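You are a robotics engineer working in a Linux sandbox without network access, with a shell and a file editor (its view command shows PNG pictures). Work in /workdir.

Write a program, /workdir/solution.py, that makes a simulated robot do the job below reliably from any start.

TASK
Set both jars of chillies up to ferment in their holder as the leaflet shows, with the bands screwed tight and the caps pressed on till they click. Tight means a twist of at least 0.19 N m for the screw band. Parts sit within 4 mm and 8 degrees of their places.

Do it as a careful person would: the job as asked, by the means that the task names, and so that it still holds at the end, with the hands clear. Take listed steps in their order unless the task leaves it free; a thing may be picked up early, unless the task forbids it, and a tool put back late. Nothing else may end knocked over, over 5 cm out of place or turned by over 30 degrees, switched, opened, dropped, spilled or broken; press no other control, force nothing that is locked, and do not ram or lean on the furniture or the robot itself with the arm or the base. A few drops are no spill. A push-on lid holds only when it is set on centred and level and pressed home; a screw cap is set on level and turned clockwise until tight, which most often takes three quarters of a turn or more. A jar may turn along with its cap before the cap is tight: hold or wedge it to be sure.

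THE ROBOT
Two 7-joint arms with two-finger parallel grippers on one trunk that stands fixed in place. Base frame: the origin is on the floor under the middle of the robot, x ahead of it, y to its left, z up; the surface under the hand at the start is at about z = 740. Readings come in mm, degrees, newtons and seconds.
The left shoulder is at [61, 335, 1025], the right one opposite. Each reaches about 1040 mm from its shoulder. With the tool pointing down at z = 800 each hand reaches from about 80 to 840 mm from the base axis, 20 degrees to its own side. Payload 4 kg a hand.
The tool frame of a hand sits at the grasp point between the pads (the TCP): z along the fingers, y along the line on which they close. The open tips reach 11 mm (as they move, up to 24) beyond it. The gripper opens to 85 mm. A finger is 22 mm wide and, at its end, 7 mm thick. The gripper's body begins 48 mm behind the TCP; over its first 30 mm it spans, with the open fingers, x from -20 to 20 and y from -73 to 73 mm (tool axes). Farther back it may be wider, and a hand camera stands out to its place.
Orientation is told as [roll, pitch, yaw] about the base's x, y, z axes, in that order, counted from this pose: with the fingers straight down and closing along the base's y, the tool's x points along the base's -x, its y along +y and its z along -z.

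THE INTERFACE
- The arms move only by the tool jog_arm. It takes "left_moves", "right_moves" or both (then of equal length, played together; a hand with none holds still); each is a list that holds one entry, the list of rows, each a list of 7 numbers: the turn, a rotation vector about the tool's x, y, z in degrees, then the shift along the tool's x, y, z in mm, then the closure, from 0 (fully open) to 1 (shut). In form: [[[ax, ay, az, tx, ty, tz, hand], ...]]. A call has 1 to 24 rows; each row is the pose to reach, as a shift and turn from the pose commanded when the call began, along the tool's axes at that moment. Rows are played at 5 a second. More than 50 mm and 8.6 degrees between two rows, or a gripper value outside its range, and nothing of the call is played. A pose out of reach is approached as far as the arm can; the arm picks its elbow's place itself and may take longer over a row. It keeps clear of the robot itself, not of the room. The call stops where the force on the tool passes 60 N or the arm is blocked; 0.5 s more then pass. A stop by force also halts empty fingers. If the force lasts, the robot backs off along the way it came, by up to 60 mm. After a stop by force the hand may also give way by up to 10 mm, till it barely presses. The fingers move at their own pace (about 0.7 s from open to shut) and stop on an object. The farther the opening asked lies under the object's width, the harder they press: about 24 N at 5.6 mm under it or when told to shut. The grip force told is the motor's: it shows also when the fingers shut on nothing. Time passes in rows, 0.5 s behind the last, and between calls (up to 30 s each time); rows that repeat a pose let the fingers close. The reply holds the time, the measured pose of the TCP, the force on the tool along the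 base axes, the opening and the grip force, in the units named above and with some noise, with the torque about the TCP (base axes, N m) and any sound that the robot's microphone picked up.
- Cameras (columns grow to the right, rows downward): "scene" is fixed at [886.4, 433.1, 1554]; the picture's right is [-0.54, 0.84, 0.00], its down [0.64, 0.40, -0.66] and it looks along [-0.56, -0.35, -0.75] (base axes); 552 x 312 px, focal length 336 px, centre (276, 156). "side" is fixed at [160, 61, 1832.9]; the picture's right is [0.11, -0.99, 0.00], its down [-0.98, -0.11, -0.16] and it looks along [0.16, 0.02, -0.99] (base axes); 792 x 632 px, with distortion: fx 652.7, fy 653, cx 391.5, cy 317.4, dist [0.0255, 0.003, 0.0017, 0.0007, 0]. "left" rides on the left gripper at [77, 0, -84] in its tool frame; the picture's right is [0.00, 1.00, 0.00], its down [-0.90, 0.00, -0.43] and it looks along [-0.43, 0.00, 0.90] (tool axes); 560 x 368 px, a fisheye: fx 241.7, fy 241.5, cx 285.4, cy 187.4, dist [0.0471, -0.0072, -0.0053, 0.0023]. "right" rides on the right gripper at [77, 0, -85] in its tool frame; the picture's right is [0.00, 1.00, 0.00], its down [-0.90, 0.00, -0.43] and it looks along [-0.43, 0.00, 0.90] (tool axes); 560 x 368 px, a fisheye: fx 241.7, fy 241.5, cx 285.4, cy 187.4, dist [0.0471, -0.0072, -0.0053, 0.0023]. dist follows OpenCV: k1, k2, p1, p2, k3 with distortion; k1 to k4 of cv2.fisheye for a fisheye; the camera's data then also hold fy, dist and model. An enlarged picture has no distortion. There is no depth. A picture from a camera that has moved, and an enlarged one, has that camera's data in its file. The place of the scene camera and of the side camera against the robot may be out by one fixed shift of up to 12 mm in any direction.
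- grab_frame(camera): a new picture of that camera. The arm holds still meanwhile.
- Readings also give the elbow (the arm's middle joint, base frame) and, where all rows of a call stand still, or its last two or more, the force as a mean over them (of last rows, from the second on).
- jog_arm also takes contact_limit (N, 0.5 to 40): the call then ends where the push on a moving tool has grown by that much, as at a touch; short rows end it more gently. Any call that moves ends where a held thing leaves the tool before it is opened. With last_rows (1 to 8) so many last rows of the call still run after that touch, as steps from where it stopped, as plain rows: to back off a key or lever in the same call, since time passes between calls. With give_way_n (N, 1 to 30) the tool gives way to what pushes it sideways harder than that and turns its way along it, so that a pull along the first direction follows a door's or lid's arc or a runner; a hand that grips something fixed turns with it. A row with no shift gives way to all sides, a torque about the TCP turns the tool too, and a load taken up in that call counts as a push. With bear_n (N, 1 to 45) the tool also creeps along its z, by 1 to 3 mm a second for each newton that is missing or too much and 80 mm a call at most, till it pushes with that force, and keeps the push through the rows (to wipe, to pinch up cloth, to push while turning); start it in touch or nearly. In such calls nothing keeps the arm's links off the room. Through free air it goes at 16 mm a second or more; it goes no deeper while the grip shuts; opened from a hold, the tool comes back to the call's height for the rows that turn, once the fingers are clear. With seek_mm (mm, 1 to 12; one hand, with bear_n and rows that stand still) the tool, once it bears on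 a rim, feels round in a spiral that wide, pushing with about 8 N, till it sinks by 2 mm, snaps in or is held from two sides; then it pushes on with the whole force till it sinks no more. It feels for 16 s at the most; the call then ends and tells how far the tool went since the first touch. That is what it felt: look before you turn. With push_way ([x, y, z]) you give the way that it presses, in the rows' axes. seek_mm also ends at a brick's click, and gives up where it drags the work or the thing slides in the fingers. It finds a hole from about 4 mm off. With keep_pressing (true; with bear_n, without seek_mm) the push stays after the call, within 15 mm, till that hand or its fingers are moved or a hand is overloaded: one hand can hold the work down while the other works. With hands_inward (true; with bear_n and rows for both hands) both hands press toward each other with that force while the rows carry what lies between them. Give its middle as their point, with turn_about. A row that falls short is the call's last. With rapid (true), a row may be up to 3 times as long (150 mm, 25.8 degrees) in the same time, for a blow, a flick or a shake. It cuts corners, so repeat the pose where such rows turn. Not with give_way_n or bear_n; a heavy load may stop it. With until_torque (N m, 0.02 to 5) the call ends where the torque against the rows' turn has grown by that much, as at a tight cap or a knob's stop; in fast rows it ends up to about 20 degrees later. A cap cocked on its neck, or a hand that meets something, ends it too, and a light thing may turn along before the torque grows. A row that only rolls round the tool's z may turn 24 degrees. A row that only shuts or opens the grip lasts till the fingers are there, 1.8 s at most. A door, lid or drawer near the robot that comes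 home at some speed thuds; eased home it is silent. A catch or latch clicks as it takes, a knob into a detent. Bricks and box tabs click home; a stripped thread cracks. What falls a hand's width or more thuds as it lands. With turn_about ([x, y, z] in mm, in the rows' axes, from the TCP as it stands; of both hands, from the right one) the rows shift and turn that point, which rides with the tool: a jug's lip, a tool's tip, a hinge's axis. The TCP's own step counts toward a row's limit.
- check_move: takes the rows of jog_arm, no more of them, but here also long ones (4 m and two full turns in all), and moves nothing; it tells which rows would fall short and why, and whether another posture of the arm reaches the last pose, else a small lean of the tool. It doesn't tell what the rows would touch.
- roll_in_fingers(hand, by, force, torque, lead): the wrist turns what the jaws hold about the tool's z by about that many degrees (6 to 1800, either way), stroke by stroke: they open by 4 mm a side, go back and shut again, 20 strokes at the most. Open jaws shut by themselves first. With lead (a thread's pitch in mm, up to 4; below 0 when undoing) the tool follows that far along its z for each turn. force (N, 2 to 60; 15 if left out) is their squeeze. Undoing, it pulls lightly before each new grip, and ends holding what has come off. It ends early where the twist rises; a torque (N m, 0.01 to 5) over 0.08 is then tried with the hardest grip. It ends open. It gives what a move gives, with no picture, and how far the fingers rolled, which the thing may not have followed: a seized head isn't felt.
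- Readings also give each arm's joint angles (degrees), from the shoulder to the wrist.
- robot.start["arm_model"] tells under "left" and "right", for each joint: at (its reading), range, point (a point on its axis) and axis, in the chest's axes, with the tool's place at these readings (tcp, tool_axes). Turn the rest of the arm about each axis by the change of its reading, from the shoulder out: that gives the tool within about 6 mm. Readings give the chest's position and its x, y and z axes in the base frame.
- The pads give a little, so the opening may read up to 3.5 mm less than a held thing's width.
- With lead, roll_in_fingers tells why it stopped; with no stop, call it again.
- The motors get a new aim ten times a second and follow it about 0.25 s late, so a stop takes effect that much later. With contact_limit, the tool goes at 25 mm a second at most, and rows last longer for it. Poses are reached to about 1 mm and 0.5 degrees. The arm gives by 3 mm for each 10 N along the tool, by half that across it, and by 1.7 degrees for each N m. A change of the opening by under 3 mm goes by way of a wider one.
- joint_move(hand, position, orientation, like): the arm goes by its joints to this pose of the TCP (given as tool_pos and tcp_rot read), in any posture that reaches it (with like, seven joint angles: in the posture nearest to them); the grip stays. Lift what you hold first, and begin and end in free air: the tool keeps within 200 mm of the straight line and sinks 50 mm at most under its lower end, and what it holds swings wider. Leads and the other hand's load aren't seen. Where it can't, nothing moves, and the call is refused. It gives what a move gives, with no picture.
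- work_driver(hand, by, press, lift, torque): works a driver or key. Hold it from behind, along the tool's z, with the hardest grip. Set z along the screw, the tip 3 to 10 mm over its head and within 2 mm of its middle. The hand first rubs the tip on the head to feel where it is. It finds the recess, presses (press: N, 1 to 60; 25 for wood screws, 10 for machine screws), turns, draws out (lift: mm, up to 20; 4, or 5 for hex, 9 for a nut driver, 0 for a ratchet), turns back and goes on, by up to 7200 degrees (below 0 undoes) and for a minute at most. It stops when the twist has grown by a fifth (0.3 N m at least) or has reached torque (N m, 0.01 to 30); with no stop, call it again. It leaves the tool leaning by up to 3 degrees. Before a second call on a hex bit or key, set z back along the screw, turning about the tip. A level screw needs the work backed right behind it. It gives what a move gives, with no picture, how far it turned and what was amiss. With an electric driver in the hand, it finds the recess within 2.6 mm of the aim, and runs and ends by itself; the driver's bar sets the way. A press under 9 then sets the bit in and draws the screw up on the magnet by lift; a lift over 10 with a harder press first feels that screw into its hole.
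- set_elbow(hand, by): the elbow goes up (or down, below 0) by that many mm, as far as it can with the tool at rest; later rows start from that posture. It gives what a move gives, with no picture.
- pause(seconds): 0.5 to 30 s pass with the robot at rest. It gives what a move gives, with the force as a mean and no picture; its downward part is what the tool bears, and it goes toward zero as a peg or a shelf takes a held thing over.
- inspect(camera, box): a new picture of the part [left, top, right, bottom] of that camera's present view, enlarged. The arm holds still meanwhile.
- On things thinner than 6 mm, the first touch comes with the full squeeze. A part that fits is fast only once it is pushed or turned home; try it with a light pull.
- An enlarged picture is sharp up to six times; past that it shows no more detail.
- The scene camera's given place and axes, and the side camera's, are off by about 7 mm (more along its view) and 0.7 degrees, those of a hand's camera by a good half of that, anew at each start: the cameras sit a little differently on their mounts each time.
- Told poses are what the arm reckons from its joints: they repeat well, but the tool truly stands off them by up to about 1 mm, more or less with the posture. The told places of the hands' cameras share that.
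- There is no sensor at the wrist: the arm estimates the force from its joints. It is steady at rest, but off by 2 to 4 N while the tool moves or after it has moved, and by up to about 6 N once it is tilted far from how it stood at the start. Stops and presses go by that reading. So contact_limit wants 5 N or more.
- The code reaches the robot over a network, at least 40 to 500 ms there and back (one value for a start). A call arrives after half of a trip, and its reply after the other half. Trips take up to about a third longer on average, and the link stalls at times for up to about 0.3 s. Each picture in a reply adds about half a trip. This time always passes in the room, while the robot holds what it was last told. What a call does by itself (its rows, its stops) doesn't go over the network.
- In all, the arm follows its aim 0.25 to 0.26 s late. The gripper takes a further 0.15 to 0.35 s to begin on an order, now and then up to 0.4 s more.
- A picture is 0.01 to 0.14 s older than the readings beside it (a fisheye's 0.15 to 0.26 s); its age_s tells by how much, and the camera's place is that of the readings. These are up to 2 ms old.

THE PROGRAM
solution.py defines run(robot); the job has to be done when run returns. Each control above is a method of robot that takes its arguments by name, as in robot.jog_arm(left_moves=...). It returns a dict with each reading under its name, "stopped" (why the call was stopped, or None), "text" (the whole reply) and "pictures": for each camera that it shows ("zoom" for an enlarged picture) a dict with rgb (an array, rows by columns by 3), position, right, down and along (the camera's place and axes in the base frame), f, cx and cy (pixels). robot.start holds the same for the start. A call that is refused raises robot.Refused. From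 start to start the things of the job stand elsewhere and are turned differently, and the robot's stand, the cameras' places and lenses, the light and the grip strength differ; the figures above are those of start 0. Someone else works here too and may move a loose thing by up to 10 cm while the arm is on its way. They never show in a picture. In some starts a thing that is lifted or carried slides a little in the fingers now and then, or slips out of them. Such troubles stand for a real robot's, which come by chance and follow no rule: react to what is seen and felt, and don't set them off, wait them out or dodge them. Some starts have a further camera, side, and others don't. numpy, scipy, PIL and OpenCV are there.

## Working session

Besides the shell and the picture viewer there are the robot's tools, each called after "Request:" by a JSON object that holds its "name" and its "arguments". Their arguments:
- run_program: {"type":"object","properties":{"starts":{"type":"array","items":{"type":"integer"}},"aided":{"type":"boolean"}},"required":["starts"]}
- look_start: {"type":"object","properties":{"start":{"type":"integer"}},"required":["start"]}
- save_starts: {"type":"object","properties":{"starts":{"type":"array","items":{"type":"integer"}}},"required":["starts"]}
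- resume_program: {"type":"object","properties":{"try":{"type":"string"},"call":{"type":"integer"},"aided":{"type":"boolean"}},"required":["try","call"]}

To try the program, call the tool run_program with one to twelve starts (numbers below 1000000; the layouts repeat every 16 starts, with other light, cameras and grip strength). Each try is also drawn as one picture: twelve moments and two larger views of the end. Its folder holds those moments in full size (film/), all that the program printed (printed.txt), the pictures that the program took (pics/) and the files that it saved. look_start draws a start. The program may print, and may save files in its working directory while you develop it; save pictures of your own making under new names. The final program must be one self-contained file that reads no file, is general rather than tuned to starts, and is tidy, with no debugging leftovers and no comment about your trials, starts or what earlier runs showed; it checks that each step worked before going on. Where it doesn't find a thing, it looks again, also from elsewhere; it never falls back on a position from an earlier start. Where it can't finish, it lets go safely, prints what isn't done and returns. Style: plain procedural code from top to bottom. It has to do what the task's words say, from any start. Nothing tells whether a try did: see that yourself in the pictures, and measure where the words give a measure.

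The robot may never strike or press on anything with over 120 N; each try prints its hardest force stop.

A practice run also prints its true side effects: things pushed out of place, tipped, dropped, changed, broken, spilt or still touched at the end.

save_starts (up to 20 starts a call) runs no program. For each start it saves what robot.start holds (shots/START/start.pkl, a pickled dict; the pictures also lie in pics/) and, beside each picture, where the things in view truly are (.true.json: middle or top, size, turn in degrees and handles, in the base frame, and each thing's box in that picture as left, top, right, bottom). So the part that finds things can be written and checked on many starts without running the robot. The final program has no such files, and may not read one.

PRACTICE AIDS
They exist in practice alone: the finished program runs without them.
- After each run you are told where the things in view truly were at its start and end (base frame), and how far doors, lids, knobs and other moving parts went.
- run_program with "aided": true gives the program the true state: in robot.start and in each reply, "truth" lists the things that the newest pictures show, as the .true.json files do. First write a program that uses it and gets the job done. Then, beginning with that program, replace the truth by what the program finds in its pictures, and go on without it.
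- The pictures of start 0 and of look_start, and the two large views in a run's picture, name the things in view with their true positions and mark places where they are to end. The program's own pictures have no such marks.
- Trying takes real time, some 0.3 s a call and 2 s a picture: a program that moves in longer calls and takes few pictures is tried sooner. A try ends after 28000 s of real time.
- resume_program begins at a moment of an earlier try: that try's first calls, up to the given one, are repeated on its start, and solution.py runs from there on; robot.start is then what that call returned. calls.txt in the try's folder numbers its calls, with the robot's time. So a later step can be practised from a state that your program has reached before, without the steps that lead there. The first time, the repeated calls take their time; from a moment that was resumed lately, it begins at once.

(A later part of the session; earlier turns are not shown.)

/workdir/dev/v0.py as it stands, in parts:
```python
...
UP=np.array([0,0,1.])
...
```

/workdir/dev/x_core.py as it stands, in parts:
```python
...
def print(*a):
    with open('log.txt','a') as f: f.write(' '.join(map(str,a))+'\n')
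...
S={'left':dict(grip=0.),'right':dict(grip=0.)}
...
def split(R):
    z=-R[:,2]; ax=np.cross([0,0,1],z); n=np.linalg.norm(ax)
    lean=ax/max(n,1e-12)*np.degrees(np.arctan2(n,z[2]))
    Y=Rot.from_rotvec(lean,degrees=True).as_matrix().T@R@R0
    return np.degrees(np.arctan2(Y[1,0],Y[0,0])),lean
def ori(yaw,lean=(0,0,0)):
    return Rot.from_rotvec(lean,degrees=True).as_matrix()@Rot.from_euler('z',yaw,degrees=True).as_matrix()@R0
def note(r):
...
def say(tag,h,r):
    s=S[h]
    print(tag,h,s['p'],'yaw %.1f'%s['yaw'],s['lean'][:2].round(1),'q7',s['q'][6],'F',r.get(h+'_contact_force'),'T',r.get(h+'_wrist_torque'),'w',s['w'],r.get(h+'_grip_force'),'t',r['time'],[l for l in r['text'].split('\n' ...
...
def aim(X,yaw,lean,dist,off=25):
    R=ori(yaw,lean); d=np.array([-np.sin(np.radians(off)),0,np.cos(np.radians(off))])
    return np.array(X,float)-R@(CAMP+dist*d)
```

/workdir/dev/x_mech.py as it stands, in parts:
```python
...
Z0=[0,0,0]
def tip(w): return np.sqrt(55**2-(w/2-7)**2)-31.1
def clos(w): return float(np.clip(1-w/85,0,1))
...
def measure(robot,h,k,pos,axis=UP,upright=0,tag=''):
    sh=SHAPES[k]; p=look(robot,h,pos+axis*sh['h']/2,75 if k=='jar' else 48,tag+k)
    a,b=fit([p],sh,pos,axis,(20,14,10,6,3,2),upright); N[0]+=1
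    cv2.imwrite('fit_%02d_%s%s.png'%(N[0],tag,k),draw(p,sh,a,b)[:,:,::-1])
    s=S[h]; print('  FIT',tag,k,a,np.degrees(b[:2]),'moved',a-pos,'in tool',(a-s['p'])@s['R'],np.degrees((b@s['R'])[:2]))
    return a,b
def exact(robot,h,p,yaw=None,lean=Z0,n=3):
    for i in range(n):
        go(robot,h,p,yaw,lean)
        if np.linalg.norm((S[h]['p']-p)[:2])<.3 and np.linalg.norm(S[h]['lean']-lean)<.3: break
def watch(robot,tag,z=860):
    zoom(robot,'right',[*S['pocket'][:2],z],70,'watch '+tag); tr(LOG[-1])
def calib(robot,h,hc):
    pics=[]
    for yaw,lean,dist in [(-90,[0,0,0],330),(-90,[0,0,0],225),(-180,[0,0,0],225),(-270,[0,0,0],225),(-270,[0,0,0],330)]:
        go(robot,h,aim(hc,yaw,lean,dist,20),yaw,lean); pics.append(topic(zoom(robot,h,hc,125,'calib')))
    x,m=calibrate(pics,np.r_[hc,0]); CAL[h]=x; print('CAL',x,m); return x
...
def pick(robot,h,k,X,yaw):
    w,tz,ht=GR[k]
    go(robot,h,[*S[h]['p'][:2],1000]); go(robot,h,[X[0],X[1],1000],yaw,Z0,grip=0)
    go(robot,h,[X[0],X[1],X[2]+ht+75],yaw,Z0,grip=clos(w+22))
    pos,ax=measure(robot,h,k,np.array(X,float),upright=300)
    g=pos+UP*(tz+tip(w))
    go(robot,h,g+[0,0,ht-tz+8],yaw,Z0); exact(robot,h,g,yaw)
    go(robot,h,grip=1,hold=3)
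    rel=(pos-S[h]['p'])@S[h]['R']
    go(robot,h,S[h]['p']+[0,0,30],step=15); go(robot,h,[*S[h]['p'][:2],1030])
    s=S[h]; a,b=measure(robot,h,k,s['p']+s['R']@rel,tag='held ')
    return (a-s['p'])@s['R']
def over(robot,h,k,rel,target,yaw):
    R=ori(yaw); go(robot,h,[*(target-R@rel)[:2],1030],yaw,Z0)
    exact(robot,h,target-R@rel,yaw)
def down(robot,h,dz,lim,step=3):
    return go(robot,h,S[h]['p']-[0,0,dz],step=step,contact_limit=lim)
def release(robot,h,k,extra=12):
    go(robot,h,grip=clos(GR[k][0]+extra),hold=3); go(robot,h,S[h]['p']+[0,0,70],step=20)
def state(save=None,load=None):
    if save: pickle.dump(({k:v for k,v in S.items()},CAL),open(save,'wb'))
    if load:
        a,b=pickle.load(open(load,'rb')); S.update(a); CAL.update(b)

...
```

View /tmp/m0.png

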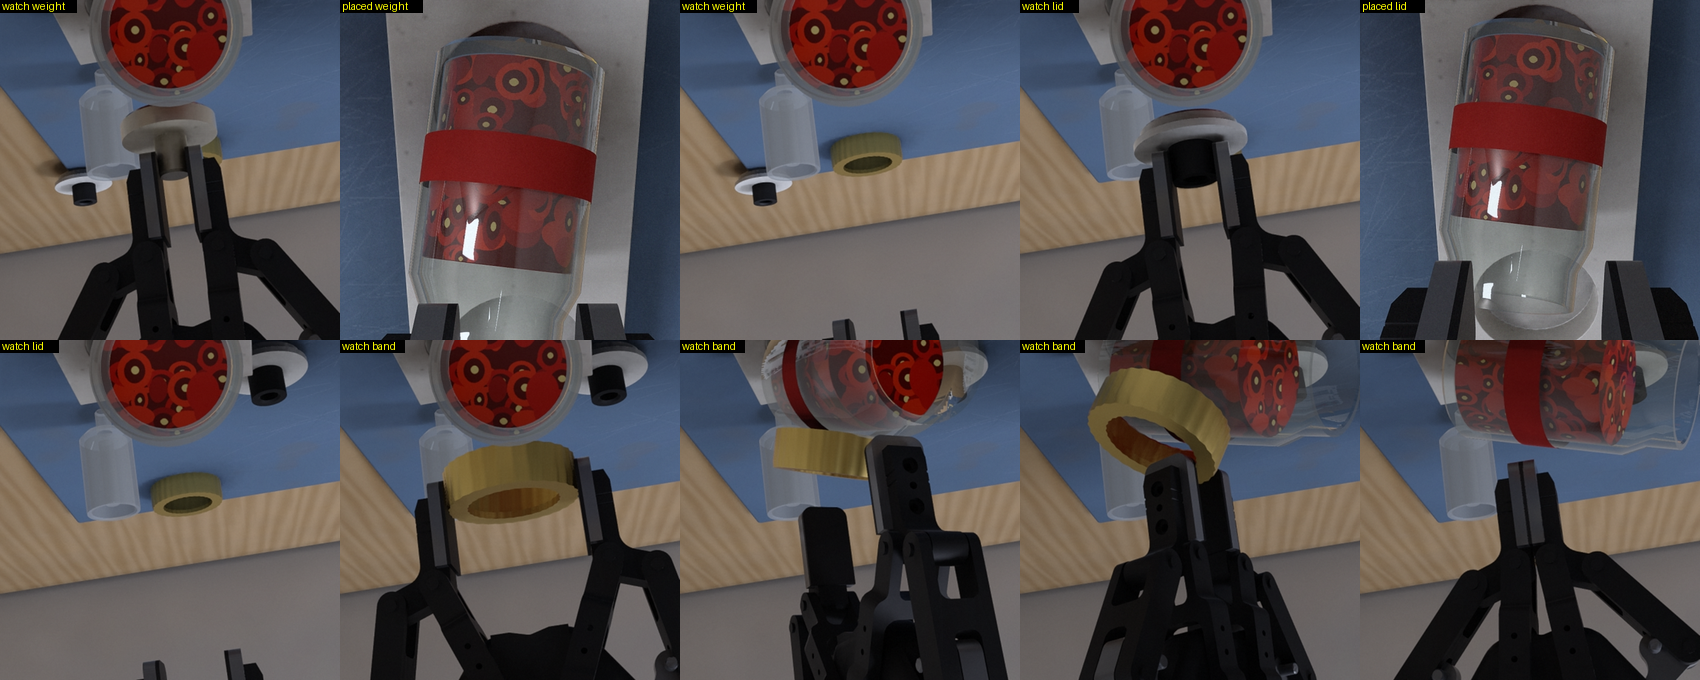

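```bash
cd /workdir; python3 - <<'EOF'
s=open('dev/x_core.py').read()
a=s.index('def go('); b=s.index('CAMP=')
s=s[:a]+'''def resync(h,g=1.):
    s=S[h]
    if 'cp' not in s or np.linalg.norm(s['cp']-s['p'])>3: g=1.
    if g==1: s.update(cp=s['p'].copy(),cyaw=s['yaw'],clean=s['lean'].copy())
    else:
        for k in ('p','yaw','lean'): s['c'+k]=s['c'+k]+g*(s[k]-s['c'+k])
def go(robot,h,p=None,yaw=None,lean=None,grip=None,step=45,hold=0,free=True,**kw):
    s=S[h]
    if 'cp' not in s: resync(h)
    if grip is not None: s['grip']=grip
    p=s['cp'].copy() if p is None else np.array(p,float)
    yaw=s['cyaw'] if yaw is None else yaw
    lean=s['clean'] if lean is None else np.array(lean,float)
    while True:
        p0,y0,l0=s['cp'],s['cyaw'],s['clean']; Rc=ori(y0,l0)
        n=max(1,int(np.ceil(max(np.linalg.norm(p-p0)/step,(abs(yaw-y0)+np.linalg.norm(lean-l0))/8.3))))
        m=min(n,24-hold)
        rows=[]
        for k in range(1,m+1):
            a=k/n; R=ori(y0+a*(yaw-y0),l0+a*(lean-l0))
            rows.append([*Rot.from_matrix(Rc.T@R).as_rotvec(degrees=True),*(Rc.T@(p-p0)*a),s['grip']])
        rows+= [rows[-1]]*hold
        r=note(robot.jog_arm(**{h+'_moves':[np.array(rows).tolist()]},**kw))
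        s.update(cp=p0+a*(p-p0),cyaw=y0+a*(yaw-y0),clean=l0+a*(lean-l0))
        if r['stopped'] or 'bear_n' in kw: resync(h)
        elif free and np.linalg.norm(p-p0)>5: resync(h,.3)
        say('go %s'%p.round(1),h,r)
        if m==n or r['stopped']: return r
'''+s[b:]
open('dev/x_core.py','w').write(s)
s=open('dev/x_mech.py').read()
s=s.replace("    for i in range(n):\n        go(robot,h,p,yaw,lean)\n","    for i in range(1):\n        go(robot,h,p,yaw,lean)\n")
s=s.replace("    g=pos+UP*(tz+tip(w))","    if k=='jar': pos=np.array(X,float)+[-.3,-.3,0]\n    g=pos+UP*(tz+tip(w))")
s=s.replace("    return (a-s['p'])@s['R']","    return (a-s['p'])@s['R'] if k!='jar' else rel*[1,0,1]")
s=s.replace("S[h]['p']+","S[h]['cp']+").replace("S[h]['p']-[","S[h]['cp']-[").replace("*S[h]['p'][:2]","*S[h]['cp'][:2]")
open('dev/x_mech.py','w').write(s)
EOF
cat dev/v0.py dev/x_core.py dev/x_mech.py > solution.py; cat >> solution.py <<'EOF'
def run(robot):
    S['start']=robot.start; note(robot.start)
    T=robot.start['truth']; T=T['things'] if isinstance(T,dict) else T
    H=[t for t in T if t['name']=='jar holder'][0]; hc=np.array([*H['centre'][:2],780.]); by=hc[1]; bx=hc[0]-50
    import os; V=int(os.getcwd().split('start')[-1])//16
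    def where(k):
        t=max([t for t in T if t['name'].endswith(k)],key=lambda t:t['centre'][1]); return np.array([*t['centre'][:2],t['foot_top_z'][0]])
    go(robot,'right',[330,-330,1080],-180,Z0)
    h='left'; go(robot,h,[450,100,1100],-90,Z0)
    x=calib(robot,h,hc); pocket=S['pocket']=x[6:9]+[0,55,0]
    go(robot,h,[400,by+200,1000],-90,Z0)
    go(robot,'right',aim([*pocket[:2],880],-280,[50,0,0],320,25),-280,[50,0,0])
    yaw=-90
    rel=pick(robot,h,'jar',where('jar'),yaw)
    over(robot,h,'jar',rel,pocket+[0,0,5],yaw)
    down(robot,h,35,8)
    if S[h]['p'][2]>832: go(robot,h,hold=4,bear_n=10,seek_mm=4)
    release(robot,h,'jar',20)
    measure(robot,h,'jar',pocket-[0,0,18],upright=300); jar=pocket-[0,0,18]
    for k,z,dz in [('weight',104,25),('lid',104,20),('band',108,25),('cup',122,25),('bell',176,24),('cap',177,25)]:
        rel=pick(robot,h,k,where(k),yaw)
        over(robot,h,k,rel,jar+[0,0,z],yaw)
        s=S[h]; measure(robot,h,k,s['p']+s['R']@rel,tag='held ')
        down(robot,h,dz,6); watch(robot,k,900 if z>110 else 860)
        s=S[h]; print('bottom of',k,'at',s['p']+s['R']@rel-jar)
        if k=='band':
            S['jar']=jar; S['T']=T; state(save='state.pkl')
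            if V==0:
                for i in range(5):
                    r=note(robot.roll_in_fingers(hand=h,by=120,force=30,torque=.3,lead=3)); say('roll',h,r); watch(robot,k); resync(h)
            else:
                for i in range(3):
                    for j in range(2):
                        go(robot,h,yaw=S[h]['cyaw']-90,bear_n=[0,8,25][V],until_torque=.3); watch(robot,k)
                    go(robot,h,grip=clos(72),hold=2); go(robot,h,yaw=-90,lean=Z0); go(robot,h,grip=1,hold=2)
                go(robot,h,grip=clos(72),hold=2)
            go(robot,h,S[h]['cp']+[0,0,70],step=20,grip=0)
            continue
        if k in('cup','cap'):
            for f in (8,15,25):
                go(robot,h,hold=8,bear_n=f); s=S[h]; print('bottom of',k,'at',s['p']+s['R']@rel-jar)
            watch(robot,k,900)
        release(robot,h,k,6)
        measure(robot,h,k,jar+[0,0,dict(weight=70,lid=94,cup=106,bell=133,cap=162)[k]],tag='placed '); watch(robot,k,900 if z>110 else 860)
EOF
```

```text
(no output)
```

Request:
{"name": "run_program", "arguments": {"starts": [14,30,46], "aided": true}}

```text
start 14: the program ran to its end; ended at 208 s after 160 calls; force stops 0; side effects: none; picture: runs/008_start14/film.png
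truly, at the start (base frame, mm): red chilli jar middle [394.0, 282.0, 800.0], turned 159.0 degrees; pickling weight middle [476.0, 306.0, 763.0], turned -106.0 degrees; grommet lid middle [671.0, 470.0, 762.0], turned 174.0 degrees; airlock cup middle [337.0, 172.0, 773.0], turned -156.0 degrees; airlock bell middle [672.0, 83.0, 768.0], turned -10.0 degrees; green chilli jar middle [430.0, -23.0, 800.0], turned 0.0 degrees; pickling weight middle [576.0, -177.0, 763.0], turned -15.0 degrees; grommet lid middle [427.0, -228.0, 762.0], turned 62.0 degrees; airlock cup middle [615.0, 285.0, 783.0], turned -15.0 degrees; airlock bell middle [511.0, -101.0, 768.0], turned 131.0 degrees; screw band middle [579.0, 438.0, 758.0], turned 40.0 degrees; airlock cap middle [419.0, 459.0, 756.0], turned 31.0 degrees; screw band middle [642.0, -256.0, 758.0], turned 151.0 degrees; airlock cap middle [580.0, -61.0, 756.0], turned -34.0 degrees; blue prep board middle [520.0, 110.0, 753.0], turned -90.0 degrees; jar holder middle [570.0, 110.0, 765.0], turned -90.0 degrees
truly, at the end (base frame, mm): red chilli jar middle [571.0, 165.0, 812.0], turned 160.0 degrees; pickling weight middle [571.0, 166.0, 845.0], turned -103.0 degrees; grommet lid middle [572.0, 165.0, 868.0], turned 175.0 degrees; airlock cup middle [337.0, 172.0, 773.0], turned -156.0 degrees; airlock bell middle [570.0, 164.0, 910.0], turned -14.0 degrees; green chilli jar middle [430.0, -23.0, 800.0], turned 0.0 degrees; pickling weight middle [576.0, -177.0, 763.0], turned -16.0 degrees; grommet lid middle [427.0, -228.0, 762.0], turned 62.0 degrees; airlock cup middle [572.0, 164.0, 898.0], turned -15.0 degrees; airlock bell middle [511.0, -101.0, 768.0], turned 131.0 degrees; screw band middle [510.0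, 409.0, 758.0], turned 33.0 degrees; airlock cap middle [572.0, 164.0, 928.0], turned 31.0 degrees; screw band middle [642.0, -256.0, 758.0], turned 151.0 degrees; airlock cap middle [580.0, -61.0, 756.0], turned -34.0 degrees; jar holder middle [570.0, 110.0, 765.0], turned -90.0 degrees; blue prep board middle [520.0, 110.0, 753.0], turned -90.0 degrees

start 30: the program ran to its end; ended at 241 s after 172 calls; force stops 0; side effects: none; picture: runs/008_start30/film.png
truly, at the start (base frame, mm): red chilli jar middle [394.0, 282.0, 800.0], turned 159.0 degrees; pickling weight middle [476.0, 306.0, 763.0], turned -106.0 degrees; grommet lid middle [671.0, 470.0, 762.0], turned 174.0 degrees; airlock cup middle [337.0, 172.0, 773.0], turned -156.0 degrees; airlock bell middle [672.0, 83.0, 768.0], turned -10.0 degrees; green chilli jar middle [430.0, -23.0, 800.0], turned 0.0 degrees; pickling weight middle [576.0, -177.0, 763.0], turned -15.0 degrees; grommet lid middle [427.0, -228.0, 762.0], turned 62.0 degrees; airlock cup middle [615.0, 285.0, 783.0], turned -15.0 degrees; airlock bell middle [511.0, -101.0, 768.0], turned 131.0 degrees; screw band middle [579.0, 438.0, 758.0], turned 40.0 degrees; airlock cap middle [419.0, 459.0, 756.0], turned 31.0 degrees; screw band middle [642.0, -256.0, 758.0], turned 151.0 degrees; airlock cap middle [580.0, -61.0, 756.0], turned -34.0 degrees; blue prep board middle [520.0, 110.0, 753.0], turned -90.0 degrees; jar holder middle [570.0, 110.0, 765.0], turned -90.0 degrees
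truly, at the end (base frame, mm): red chilli jar middle [571.0, 164.0, 812.0], turned 154.0 degrees; pickling weight middle [571.0, 164.0, 845.0], turned -109.0 degrees; grommet lid middle [571.0, 164.0, 868.0], turned 167.0 degrees; airlock cup middle [337.0, 172.0, 773.0], turned -156.0 degrees; airlock bell middle [572.0, 164.0, 910.0], turned -12.0 degrees; green chilli jar middle [430.0, -23.0, 800.0], turned 0.0 degrees; pickling weight middle [576.0, -177.0, 763.0], turned -16.0 degrees; grommet lid middle [427.0, -228.0, 762.0], turned 62.0 degrees; airlock cup middle [572.0, 164.0, 898.0], turned -15.0 degrees; airlock bell middle [511.0, -101.0, 768.0], turned 131.0 degrees; screw band middle [571.0, 164.0, 860.0], turned -136.0 degrees; airlock cap middle [572.0, 164.0, 928.0], turned 31.0 degrees; screw band middle [642.0, -256.0, 758.0], turned 151.0 degrees; airlock cap middle [580.0, -61.0, 756.0], turned -34.0 degrees; jar holder middle [570.0, 110.0, 765.0], turned -90.0 degrees; blue prep board middle [520.0, 110.0, 753.0], turned -90.0 degrees

start 46: the program ran to its end; ended at 243 s after 172 calls; force stops 0; side effects: none; picture: runs/008_start46/film.png
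truly, at the start (base frame, mm): red chilli jar middle [394.0, 282.0, 800.0], turned 159.0 degrees; pickling weight middle [476.0, 306.0, 763.0], turned -106.0 degrees; grommet lid middle [671.0, 470.0, 762.0], turned 174.0 degrees; airlock cup middle [337.0, 172.0, 773.0], turned -156.0 degrees; airlock bell middle [672.0, 83.0, 768.0], turned -10.0 degrees; green chilli jar middle [430.0, -23.0, 800.0], turned 0.0 degrees; pickling weight middle [576.0, -177.0, 763.0], turned -15.0 degrees; grommet lid middle [427.0, -228.0, 762.0], turned 62.0 degrees; airlock cup middle [615.0, 285.0, 783.0], turned -15.0 degrees; airlock bell middle [511.0, -101.0, 768.0], turned 131.0 degrees; screw band middle [579.0, 438.0, 758.0], turned 40.0 degrees; airlock cap middle [419.0, 459.0, 756.0], turned 31.0 degrees; screw band middle [642.0, -256.0, 758.0], turned 151.0 degrees; airlock cap middle [580.0, -61.0, 756.0], turned -34.0 degrees; jar holder middle [570.0, 110.0, 765.0], turned -90.0 degrees; blue prep board middle [520.0, 110.0, 753.0], turned -90.0 degrees
truly, at the end (base frame, mm): red chilli jar middle [571.0, 165.0, 812.0], turned 54.0 degrees; pickling weight middle [570.0, 165.0, 845.0], turned 151.0 degrees; grommet lid middle [571.0, 166.0, 868.0], turned 68.0 degrees; airlock cup middle [337.0, 172.0, 773.0], turned -156.0 degrees; airlock bell middle [569.0, 166.0, 910.0], turned -11.0 degrees; green chilli jar middle [430.0, -23.0, 800.0], turned 0.0 degrees; pickling weight middle [576.0, -177.0, 763.0], turned -16.0 degrees; grommet lid middle [427.0, -228.0, 762.0], turned 62.0 degrees; airlock cup middle [571.0, 165.0, 898.0], turned -14.0 degrees; airlock bell middle [511.0, -101.0, 768.0], turned 131.0 degrees; screw band middle [571.0, 165.0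, 865.0], turned 167.0 degrees; airlock cap middle [571.0, 165.0, 928.0], turned 33.0 degrees; screw band middle [642.0, -256.0, 758.0], turned 151.0 degrees; airlock cap middle [580.0, -61.0, 756.0], turned -34.0 degrees; jar holder middle [570.0, 110.0, 765.0], turned -90.0 degrees; blue prep board middle [520.0, 110.0, 753.0], turned -90.0 degrees
```

```bash
cd /workdir/runs/; grep -v "^zoom" 008_start14/log.txt | grep -E "FIT|TRUTH|bottom|roll|\['|\[\"" | sed -e "s/'name': //; s/'centre': //; s/'foot_top_z'://; s/the force on the tool changed by as much as was asked; the commanded pose now lies on the row's line, as far along as the tool got/contact/" | cut -c1-260 | grep -v -E "TRUTH..'(pickling|grommet)"
```

```text
  FIT  jar [393.89 282.11 750.37] [ 0.02 -0.12] moved [-0.11  0.11  0.37] in tool [ -0.3   -0.01 174.53] [0.08 0.02]
  FIT held  jar [393.12 281.52 965.16] [ 0.17 -0.39] moved [-0.38 -0.28 -0.54] in tool [-0.15 -0.16 64.74] [-0.59 -0.03]
go [570.3 164.5 814.5] left [571.  164.6 826.4] yaw -90.0 [ 0. -0.] q7 -107.9 F [0.9, -0.6, -1.4] T [0.11, -0.02, -0.1] w 57.1 35.9 t 50.8 ["stopped in row 11 (left hand): contact"]
  FIT  jar [570.51 165.06 762.  ] [ 0.11 -0.12] moved [ 0.65  0.68 -0.01] in tool [  0.53   0.41 134.3 ] [-0.02  0.11]
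  FIT  weight [475.74 305.99 750.7 ] [ 0.03 -0.04] moved [-0.26 -0.01  0.7 ] in tool [-0.39  0.09 99.9 ] [ 0.06 -0.17]
  FIT held  weight [474.02 305.7  989.31] [ 0.16 -0.2 ] moved [-0.32  0.02 -0.29] in tool [ 0.55 -0.38 40.79] [-0.4   0.16]
  FIT held  weight [569.55 164.42 866.02] [-0.16 -0.42] moved [-0.14  0.14 -0.38] in tool [ 0.69 -0.52 41.17] [-0.52 -0.06]
   TRUTH {'red chilli jar', [571.0, 165.0, 812.0], 'yaw': 159.0, 'tilt': 0,  [762.0, 862.0]}
bottom of weight at [ 0.96  0.76 79.8 ]
  FIT placed  weight [570.27 166.7  832.49] [ 0.13 -0.1 ] moved [0.41 2.31 0.48] in tool [  3.    -0.14 120.01] [-0.1   0.23]
   TRUTH {'red chilli jar', [571.0, 165.0, 812.0], 'yaw': 159.0, 'tilt': 0,  [762.0, 862.0]}
  FIT  lid [670.82 469.43 750.21] [ 0.04 -0.12] moved [-0.18 -0.57  0.21] in tool [-1.15  0.18 98.59] [-0.03  0.24]
  FIT held  lid [671.28 469.28 994.05] [-0.39 -0.3 ] moved [0.86 0.16 0.54] in tool [ 0.12  0.32 35.95] [-0.2  -0.29]
  FIT held  lid [568.36 164.75 865.56] [-0.35 -0.21] moved [-0.23 -0.44 -0.18] in tool [-0.32  0.09 36.14] [-0.11 -0.25]
go [569.1 164.5 881.9] left [570.1 164.6 892.6] yaw -89.9 [ 0.1 -0.1] q7 -108.3 F [1.0, -0.6, 1.5] T [-0.01, 0.07, 0.04] w 19.5 35.9 t 95.2 ["stopped in row 6 (left hand): contact"]
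   TRUTH {'red chilli jar', [571.0, 165.0, 812.0], 'yaw': 159.0, 'tilt': 0,  [762.0, 862.0]}
bottom of lid at [ 0.62  0.4  94.64]
  FIT placed  lid [569.42 164.89 855.17] [ 0.23 -0.37] moved [-0.44  0.51 -0.84] in tool [  0.11   0.15 107.53] [-0.27  0.43]
   TRUTH {'red chilli jar', [571.0, 165.0, 812.0], 'yaw': 159.0, 'tilt': 0,  [762.0, 862.0]}
  FIT  band [579.03 437.37 752.54] [ 0.   -0.12] moved [ 0.03 -0.63  2.54] in tool [-0.63  0.44 88.56] [-0.12 -0.2 ]
  FIT held  band [ 576.83  434.61 1007.09] [-1.6  3.6] moved [-1.03 -2.56 -1.64] in tool [-2.8  -1.22 22.91] [ 3.59 -1.71]
  FIT held  band [570.44 169.53 883.65] [-1.35 -6.62] moved [-0.65  5.87  2.66] in tool [ 3.07 -1.83 20.23] [-6.71 -0.86]
go [572.1 166.5 878.9] left [572.8 166.6 904.1] yaw -89.9 [ 0.  -0.1] q7 -107.8 F [0.4, -1.0, 1.5] T [0.14, 0.01, -0.01] w 0.0 29.0 t 115.6 ["stopped in row 3 (left hand): contact"]
   TRUTH {'red chilli jar', [571.0, 165.0, 812.0], 'yaw': 159.0, 'tilt': 0,  [762.0, 862.0]}
bottom of band at [  1.77  -0.59 119.18]
roll left [572.5 166.8 904.1] yaw -89.9 [ 0.  -0.2] q7 -107.8 F [0.1, -1.0, 0.5] T [0.09, -0.08, -0.02] w 0.0 28.7 t 117.9 ['fingers rolled: 0.0', 'strokes: 0', 'stopped: the jaws are shut, and hold nothing']
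   TRUTH {'red chilli jar', [571.0, 165.0, 812.0], 'yaw': 159.0, 'tilt': 0,  [762.0, 862.0]}
roll left [572.6 166.8 904.1] yaw -89.9 [ 0.  -0.2] q7 -107.8 F [0.2, -1.1, 0.5] T [0.08, -0.09, -0.02] w 0.0 28.8 t 120.1 ['fingers rolled: 0.0', 'strokes: 0', 'stopped: the jaws are shut, and hold nothing']
   TRUTH {'red chilli jar', [571.0, 165.0, 812.0], 'yaw': 159.0, 'tilt': 0,  [762.0, 862.0]}
roll left [572.6 166.8 904.1] yaw -89.9 [ 0.  -0.2] q7 -107.8 F [0.2, -0.9, 0.5] T [0.06, -0.09, -0.01] w 0.0 28.6 t 122.4 ['fingers rolled: 0.0', 'strokes: 0', 'stopped: the jaws are shut, and hold nothing']
   TRUTH {'red chilli jar', [571.0, 165.0, 812.0], 'yaw': 159.0, 'tilt': 0,  [762.0, 862.0]}
roll left [572.6 166.8 904.1] yaw -89.9 [ 0.  -0.2] q7 -107.8 F [0.0, -1.0, 0.4] T [0.08, -0.09, 0.04] w 0.0 28.6 t 124.6 ['fingers rolled: 0.0', 'strokes: 0', 'stopped: the jaws are shut, and hold nothing']
   TRUTH {'red chilli jar', [571.0, 165.0, 812.0], 'yaw': 159.0, 'tilt': 0,  [762.0, 862.0]}
roll left [572.6 166.8 904.1] yaw -89.9 [ 0.  -0.2] q7 -107.8 F [-0.1, -1.1, 0.5] T [0.05, -0.1, 0.01] w 0.0 29.1 t 126.9 ['fingers rolled: 0.0', 'strokes: 0', 'stopped: the jaws are shut, and hold nothing']
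   TRUTH {'red chilli jar', [571.0, 165.0, 812.0], 'yaw': 159.0, 'tilt': 0,  [762.0, 862.0]}
  FIT  cup [616.07 284.59 752.18] [-0.21  0.08] moved [ 1.07 -0.41  2.18] in tool [ -1.07   1.27 139.32] [-0.02 -0.21]
  FIT held  cup [614.17 283.42 961.24] [ 1.05 -0.01] moved [-0.99 -0.36 -1.75] in tool [-0.36 -1.21 68.67] [-0.11  0.95]
  FIT held  cup [570.44 164.12 883.63] [ 0.64 -0.18] moved [-0.   -0.16 -0.19] in tool [-0.52 -1.22 68.86] [0.02 0.94]
go [571.1 164.6 927.6] left [571.3 164.3 934. ] yaw -89.9 [ 0.2 -0.2] q7 -107.6 F [0.3, -0.3, 0.8] T [-0.05, -0.15, -0.04] w 30.9 35.8 t 143.8 ["stopped in row 9 (left hand): contact"]
   TRUTH {'red chilli jar', [571.0, 165.0, 812.0], 'yaw': 159.0, 'tilt': 0,  [762.0, 862.0]}
   TRUTH {'airlock cup', [571.0, 165.0, 898.0], 'yaw': -15.0, 'tilt': 1,  [865.0, 931.0]}
bottom of cup at [  0.46  -0.2  103.32]
bottom of cup at [  1.    -0.4  103.32]
bottom of cup at [  1.32  -0.54 103.22]
bottom of cup at [  1.46  -0.64 103.12]
   TRUTH {'red chilli jar', [571.0, 165.0, 812.0], 'yaw': 160.0, 'tilt': 0,  [762.0, 862.0]}
   TRUTH {'airlock cup', [572.0, 165.0, 898.0], 'yaw': -15.0, 'tilt': 0,  [865.0, 931.0]}
  FIT placed  cup [571.65 164.53 865.08] [ 0.2  -0.28] moved [ 1.79  0.15 -2.92] in tool [ -0.15  -0.28 122.42] [-0.38  0.4 ]
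   TRUTH {'red chilli jar', [571.0, 165.0, 812.0], 'yaw': 160.0, 'tilt': 0,  [762.0, 862.0]}
   TRUTH {'airlock cup', [572.0, 165.0, 898.0], 'yaw': -15.0, 'tilt': 0,  [865.0, 931.0]}
  FIT  bell [671.82  82.31 749.95] [ 0.04 -0.14] moved [-0.18 -0.69 -0.05] in tool [ -1.27   0.12 110.45] [ 0.16 -0.06]
  FIT held  bell [669.03  81.49 983.02] [ 0.5  -0.35] moved [-1.69  0.08 -0.72] in tool [-0.86 -0.14 47.78] [-0.65  0.1 ]
  FIT held  bell [570.2  163.39 940.04] [-0.22 -0.77] moved [ 0.05 -0.32  0.93] in tool [-1.17 -0.08 46.85] [-0.58 -0.12]
   TRUTH {'red chilli jar', [571.0, 165.0, 812.0], 'yaw': 160.0, 'tilt': 0,  [762.0, 862.0]}
   TRUTH {'airlock bell', [570.0, 164.0, 934.0], 'yaw': -11.0, 'tilt': 0,  [916.0, 952.0]}
   TRUTH {'airlock cup', [572.0, 165.0, 898.0], 'yaw': -15.0, 'tilt': 0,  [865.0, 931.0]}
bottom of bell at [  0.28  -0.49 152.7 ]
  FIT placed  bell [569.55 163.74 890.48] [ 0.19 -0.34] moved [-0.31 -0.64 -4.53] in tool [ -1.75  -0.5  141.61] [-0.14  0.29]
   TRUTH {'red chilli jar', [571.0, 165.0, 812.0], 'yaw': 160.0, 'tilt': 0,  [762.0, 862.0]}
   TRUTH {'airlock bell', [570.0, 164.0, 910.0], 'yaw': -14.0, 'tilt': 0,  [892.0, 928.0]}
   TRUTH {'airlock cup', [572.0, 165.0, 898.0], 'yaw': -15.0, 'tilt': 0,  [865.0, 931.0]}
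  FIT  cap [418.85 458.08 752.42] [-0.02 -0.17] moved [-0.15 -0.92  2.42] in tool [-0.28  1.1  84.28] [-0.27 -0.12]
  FIT held  cap [ 418.23  458.34 1003.59] [-0.37 -0.83] moved [-0.42  1.06 -1.33] in tool [ 0.94 -0.27 26.21] [-0.83 -0.37]
  FIT held  cap [570.59 164.72 938.43] [-0.14 -1.01] moved [0.07 0.08 0.04] in tool [ 1.02 -0.2  26.17] [-1.01 -0.15]
go [570.3 163.5 940. ] left [571.4 163.4 956.4] yaw -89.6 [-0.1 -0.4] q7 -109.0 F [1.1, -1.0, 0.9] T [0.07, 0.07, -0.09] w 38.9 36.2 t 196.5 ["stopped in row 6 (left hand): contact"]
   TRUTH {'red chilli jar', [571.0, 165.0, 812.0], 'yaw': 160.0, 'tilt': 0,  [762.0, 862.0]}
   TRUTH {'airlock bell', [570.0, 164.0, 910.0], 'yaw': -14.0, 'tilt': 0,  [892.0, 928.0]}
   TRUTH {'airlock cup', [572.0, 165.0, 898.0], 'yaw': -15.0, 'tilt': 0,  [865.0, 931.0]}
   TRUTH {'airlock cap', [572.0, 164.0, 936.0], 'yaw': 32.0, 'tilt': 0,  [929.0, 942.0]}
bottom of cap at [  1.45  -0.1  168.17]
go [571.4 163.4 956.4] left [571.4 163.4 948.9] yaw -90.1 [-0.2  0. ] q7 -108.4 F [0.2, -0.3, 7.5] T [0.15, 0.22, 0.02] w 38.9 35.8 t 199.0 ['heard: snap']
bottom of cap at [  1.27  -0.14 160.67]
bottom of cap at [  1.66  -0.19 160.57]
bottom of cap at [  2.84  -1.13 160.17]
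   TRUTH {'red chilli jar', [571.0, 165.0, 812.0], 'yaw': 160.0, 'tilt': 0,  [762.0, 862.0]}
   TRUTH {'airlock bell', [571.0, 163.0, 910.0], 'yaw': -14.0, 'tilt': 1,  [892.0, 929.0]}
   TRUTH {'airlock cup', [572.0, 164.0, 898.0], 'yaw': -15.0, 'tilt': 1,  [864.0, 931.0]}
   TRUTH {'airlock cap', [573.0, 163.0, 928.0], 'yaw': 31.0, 'tilt': 1,  [921.0, 934.0]}
  FIT placed  cap [571.96 164.05 922.76] [ 0.02 -1.24] moved [ 2.1  -0.34 -1.25] in tool [ 0.99  0.76 79.54] [-1.34  0.03]
   TRUTH {'red chilli jar', [571.0, 165.0, 812.0], 'yaw': 160.0, 'tilt': 0,  [762.0, 862.0]}
   TRUTH {'airlock bell', [570.0, 164.0, 910.0], 'yaw': -14.0, 'tilt': 0,  [892.0, 928.0]}
   TRUTH {'airlock cup', [572.0, 164.0, 898.0], 'yaw': -15.0, 'tilt': 0,  [865.0, 931.0]}
   TRUTH {'airlock cap', [572.0, 164.0, 928.0], 'yaw': 31.0, 'tilt': 0,  [922.0, 934.0]}
```

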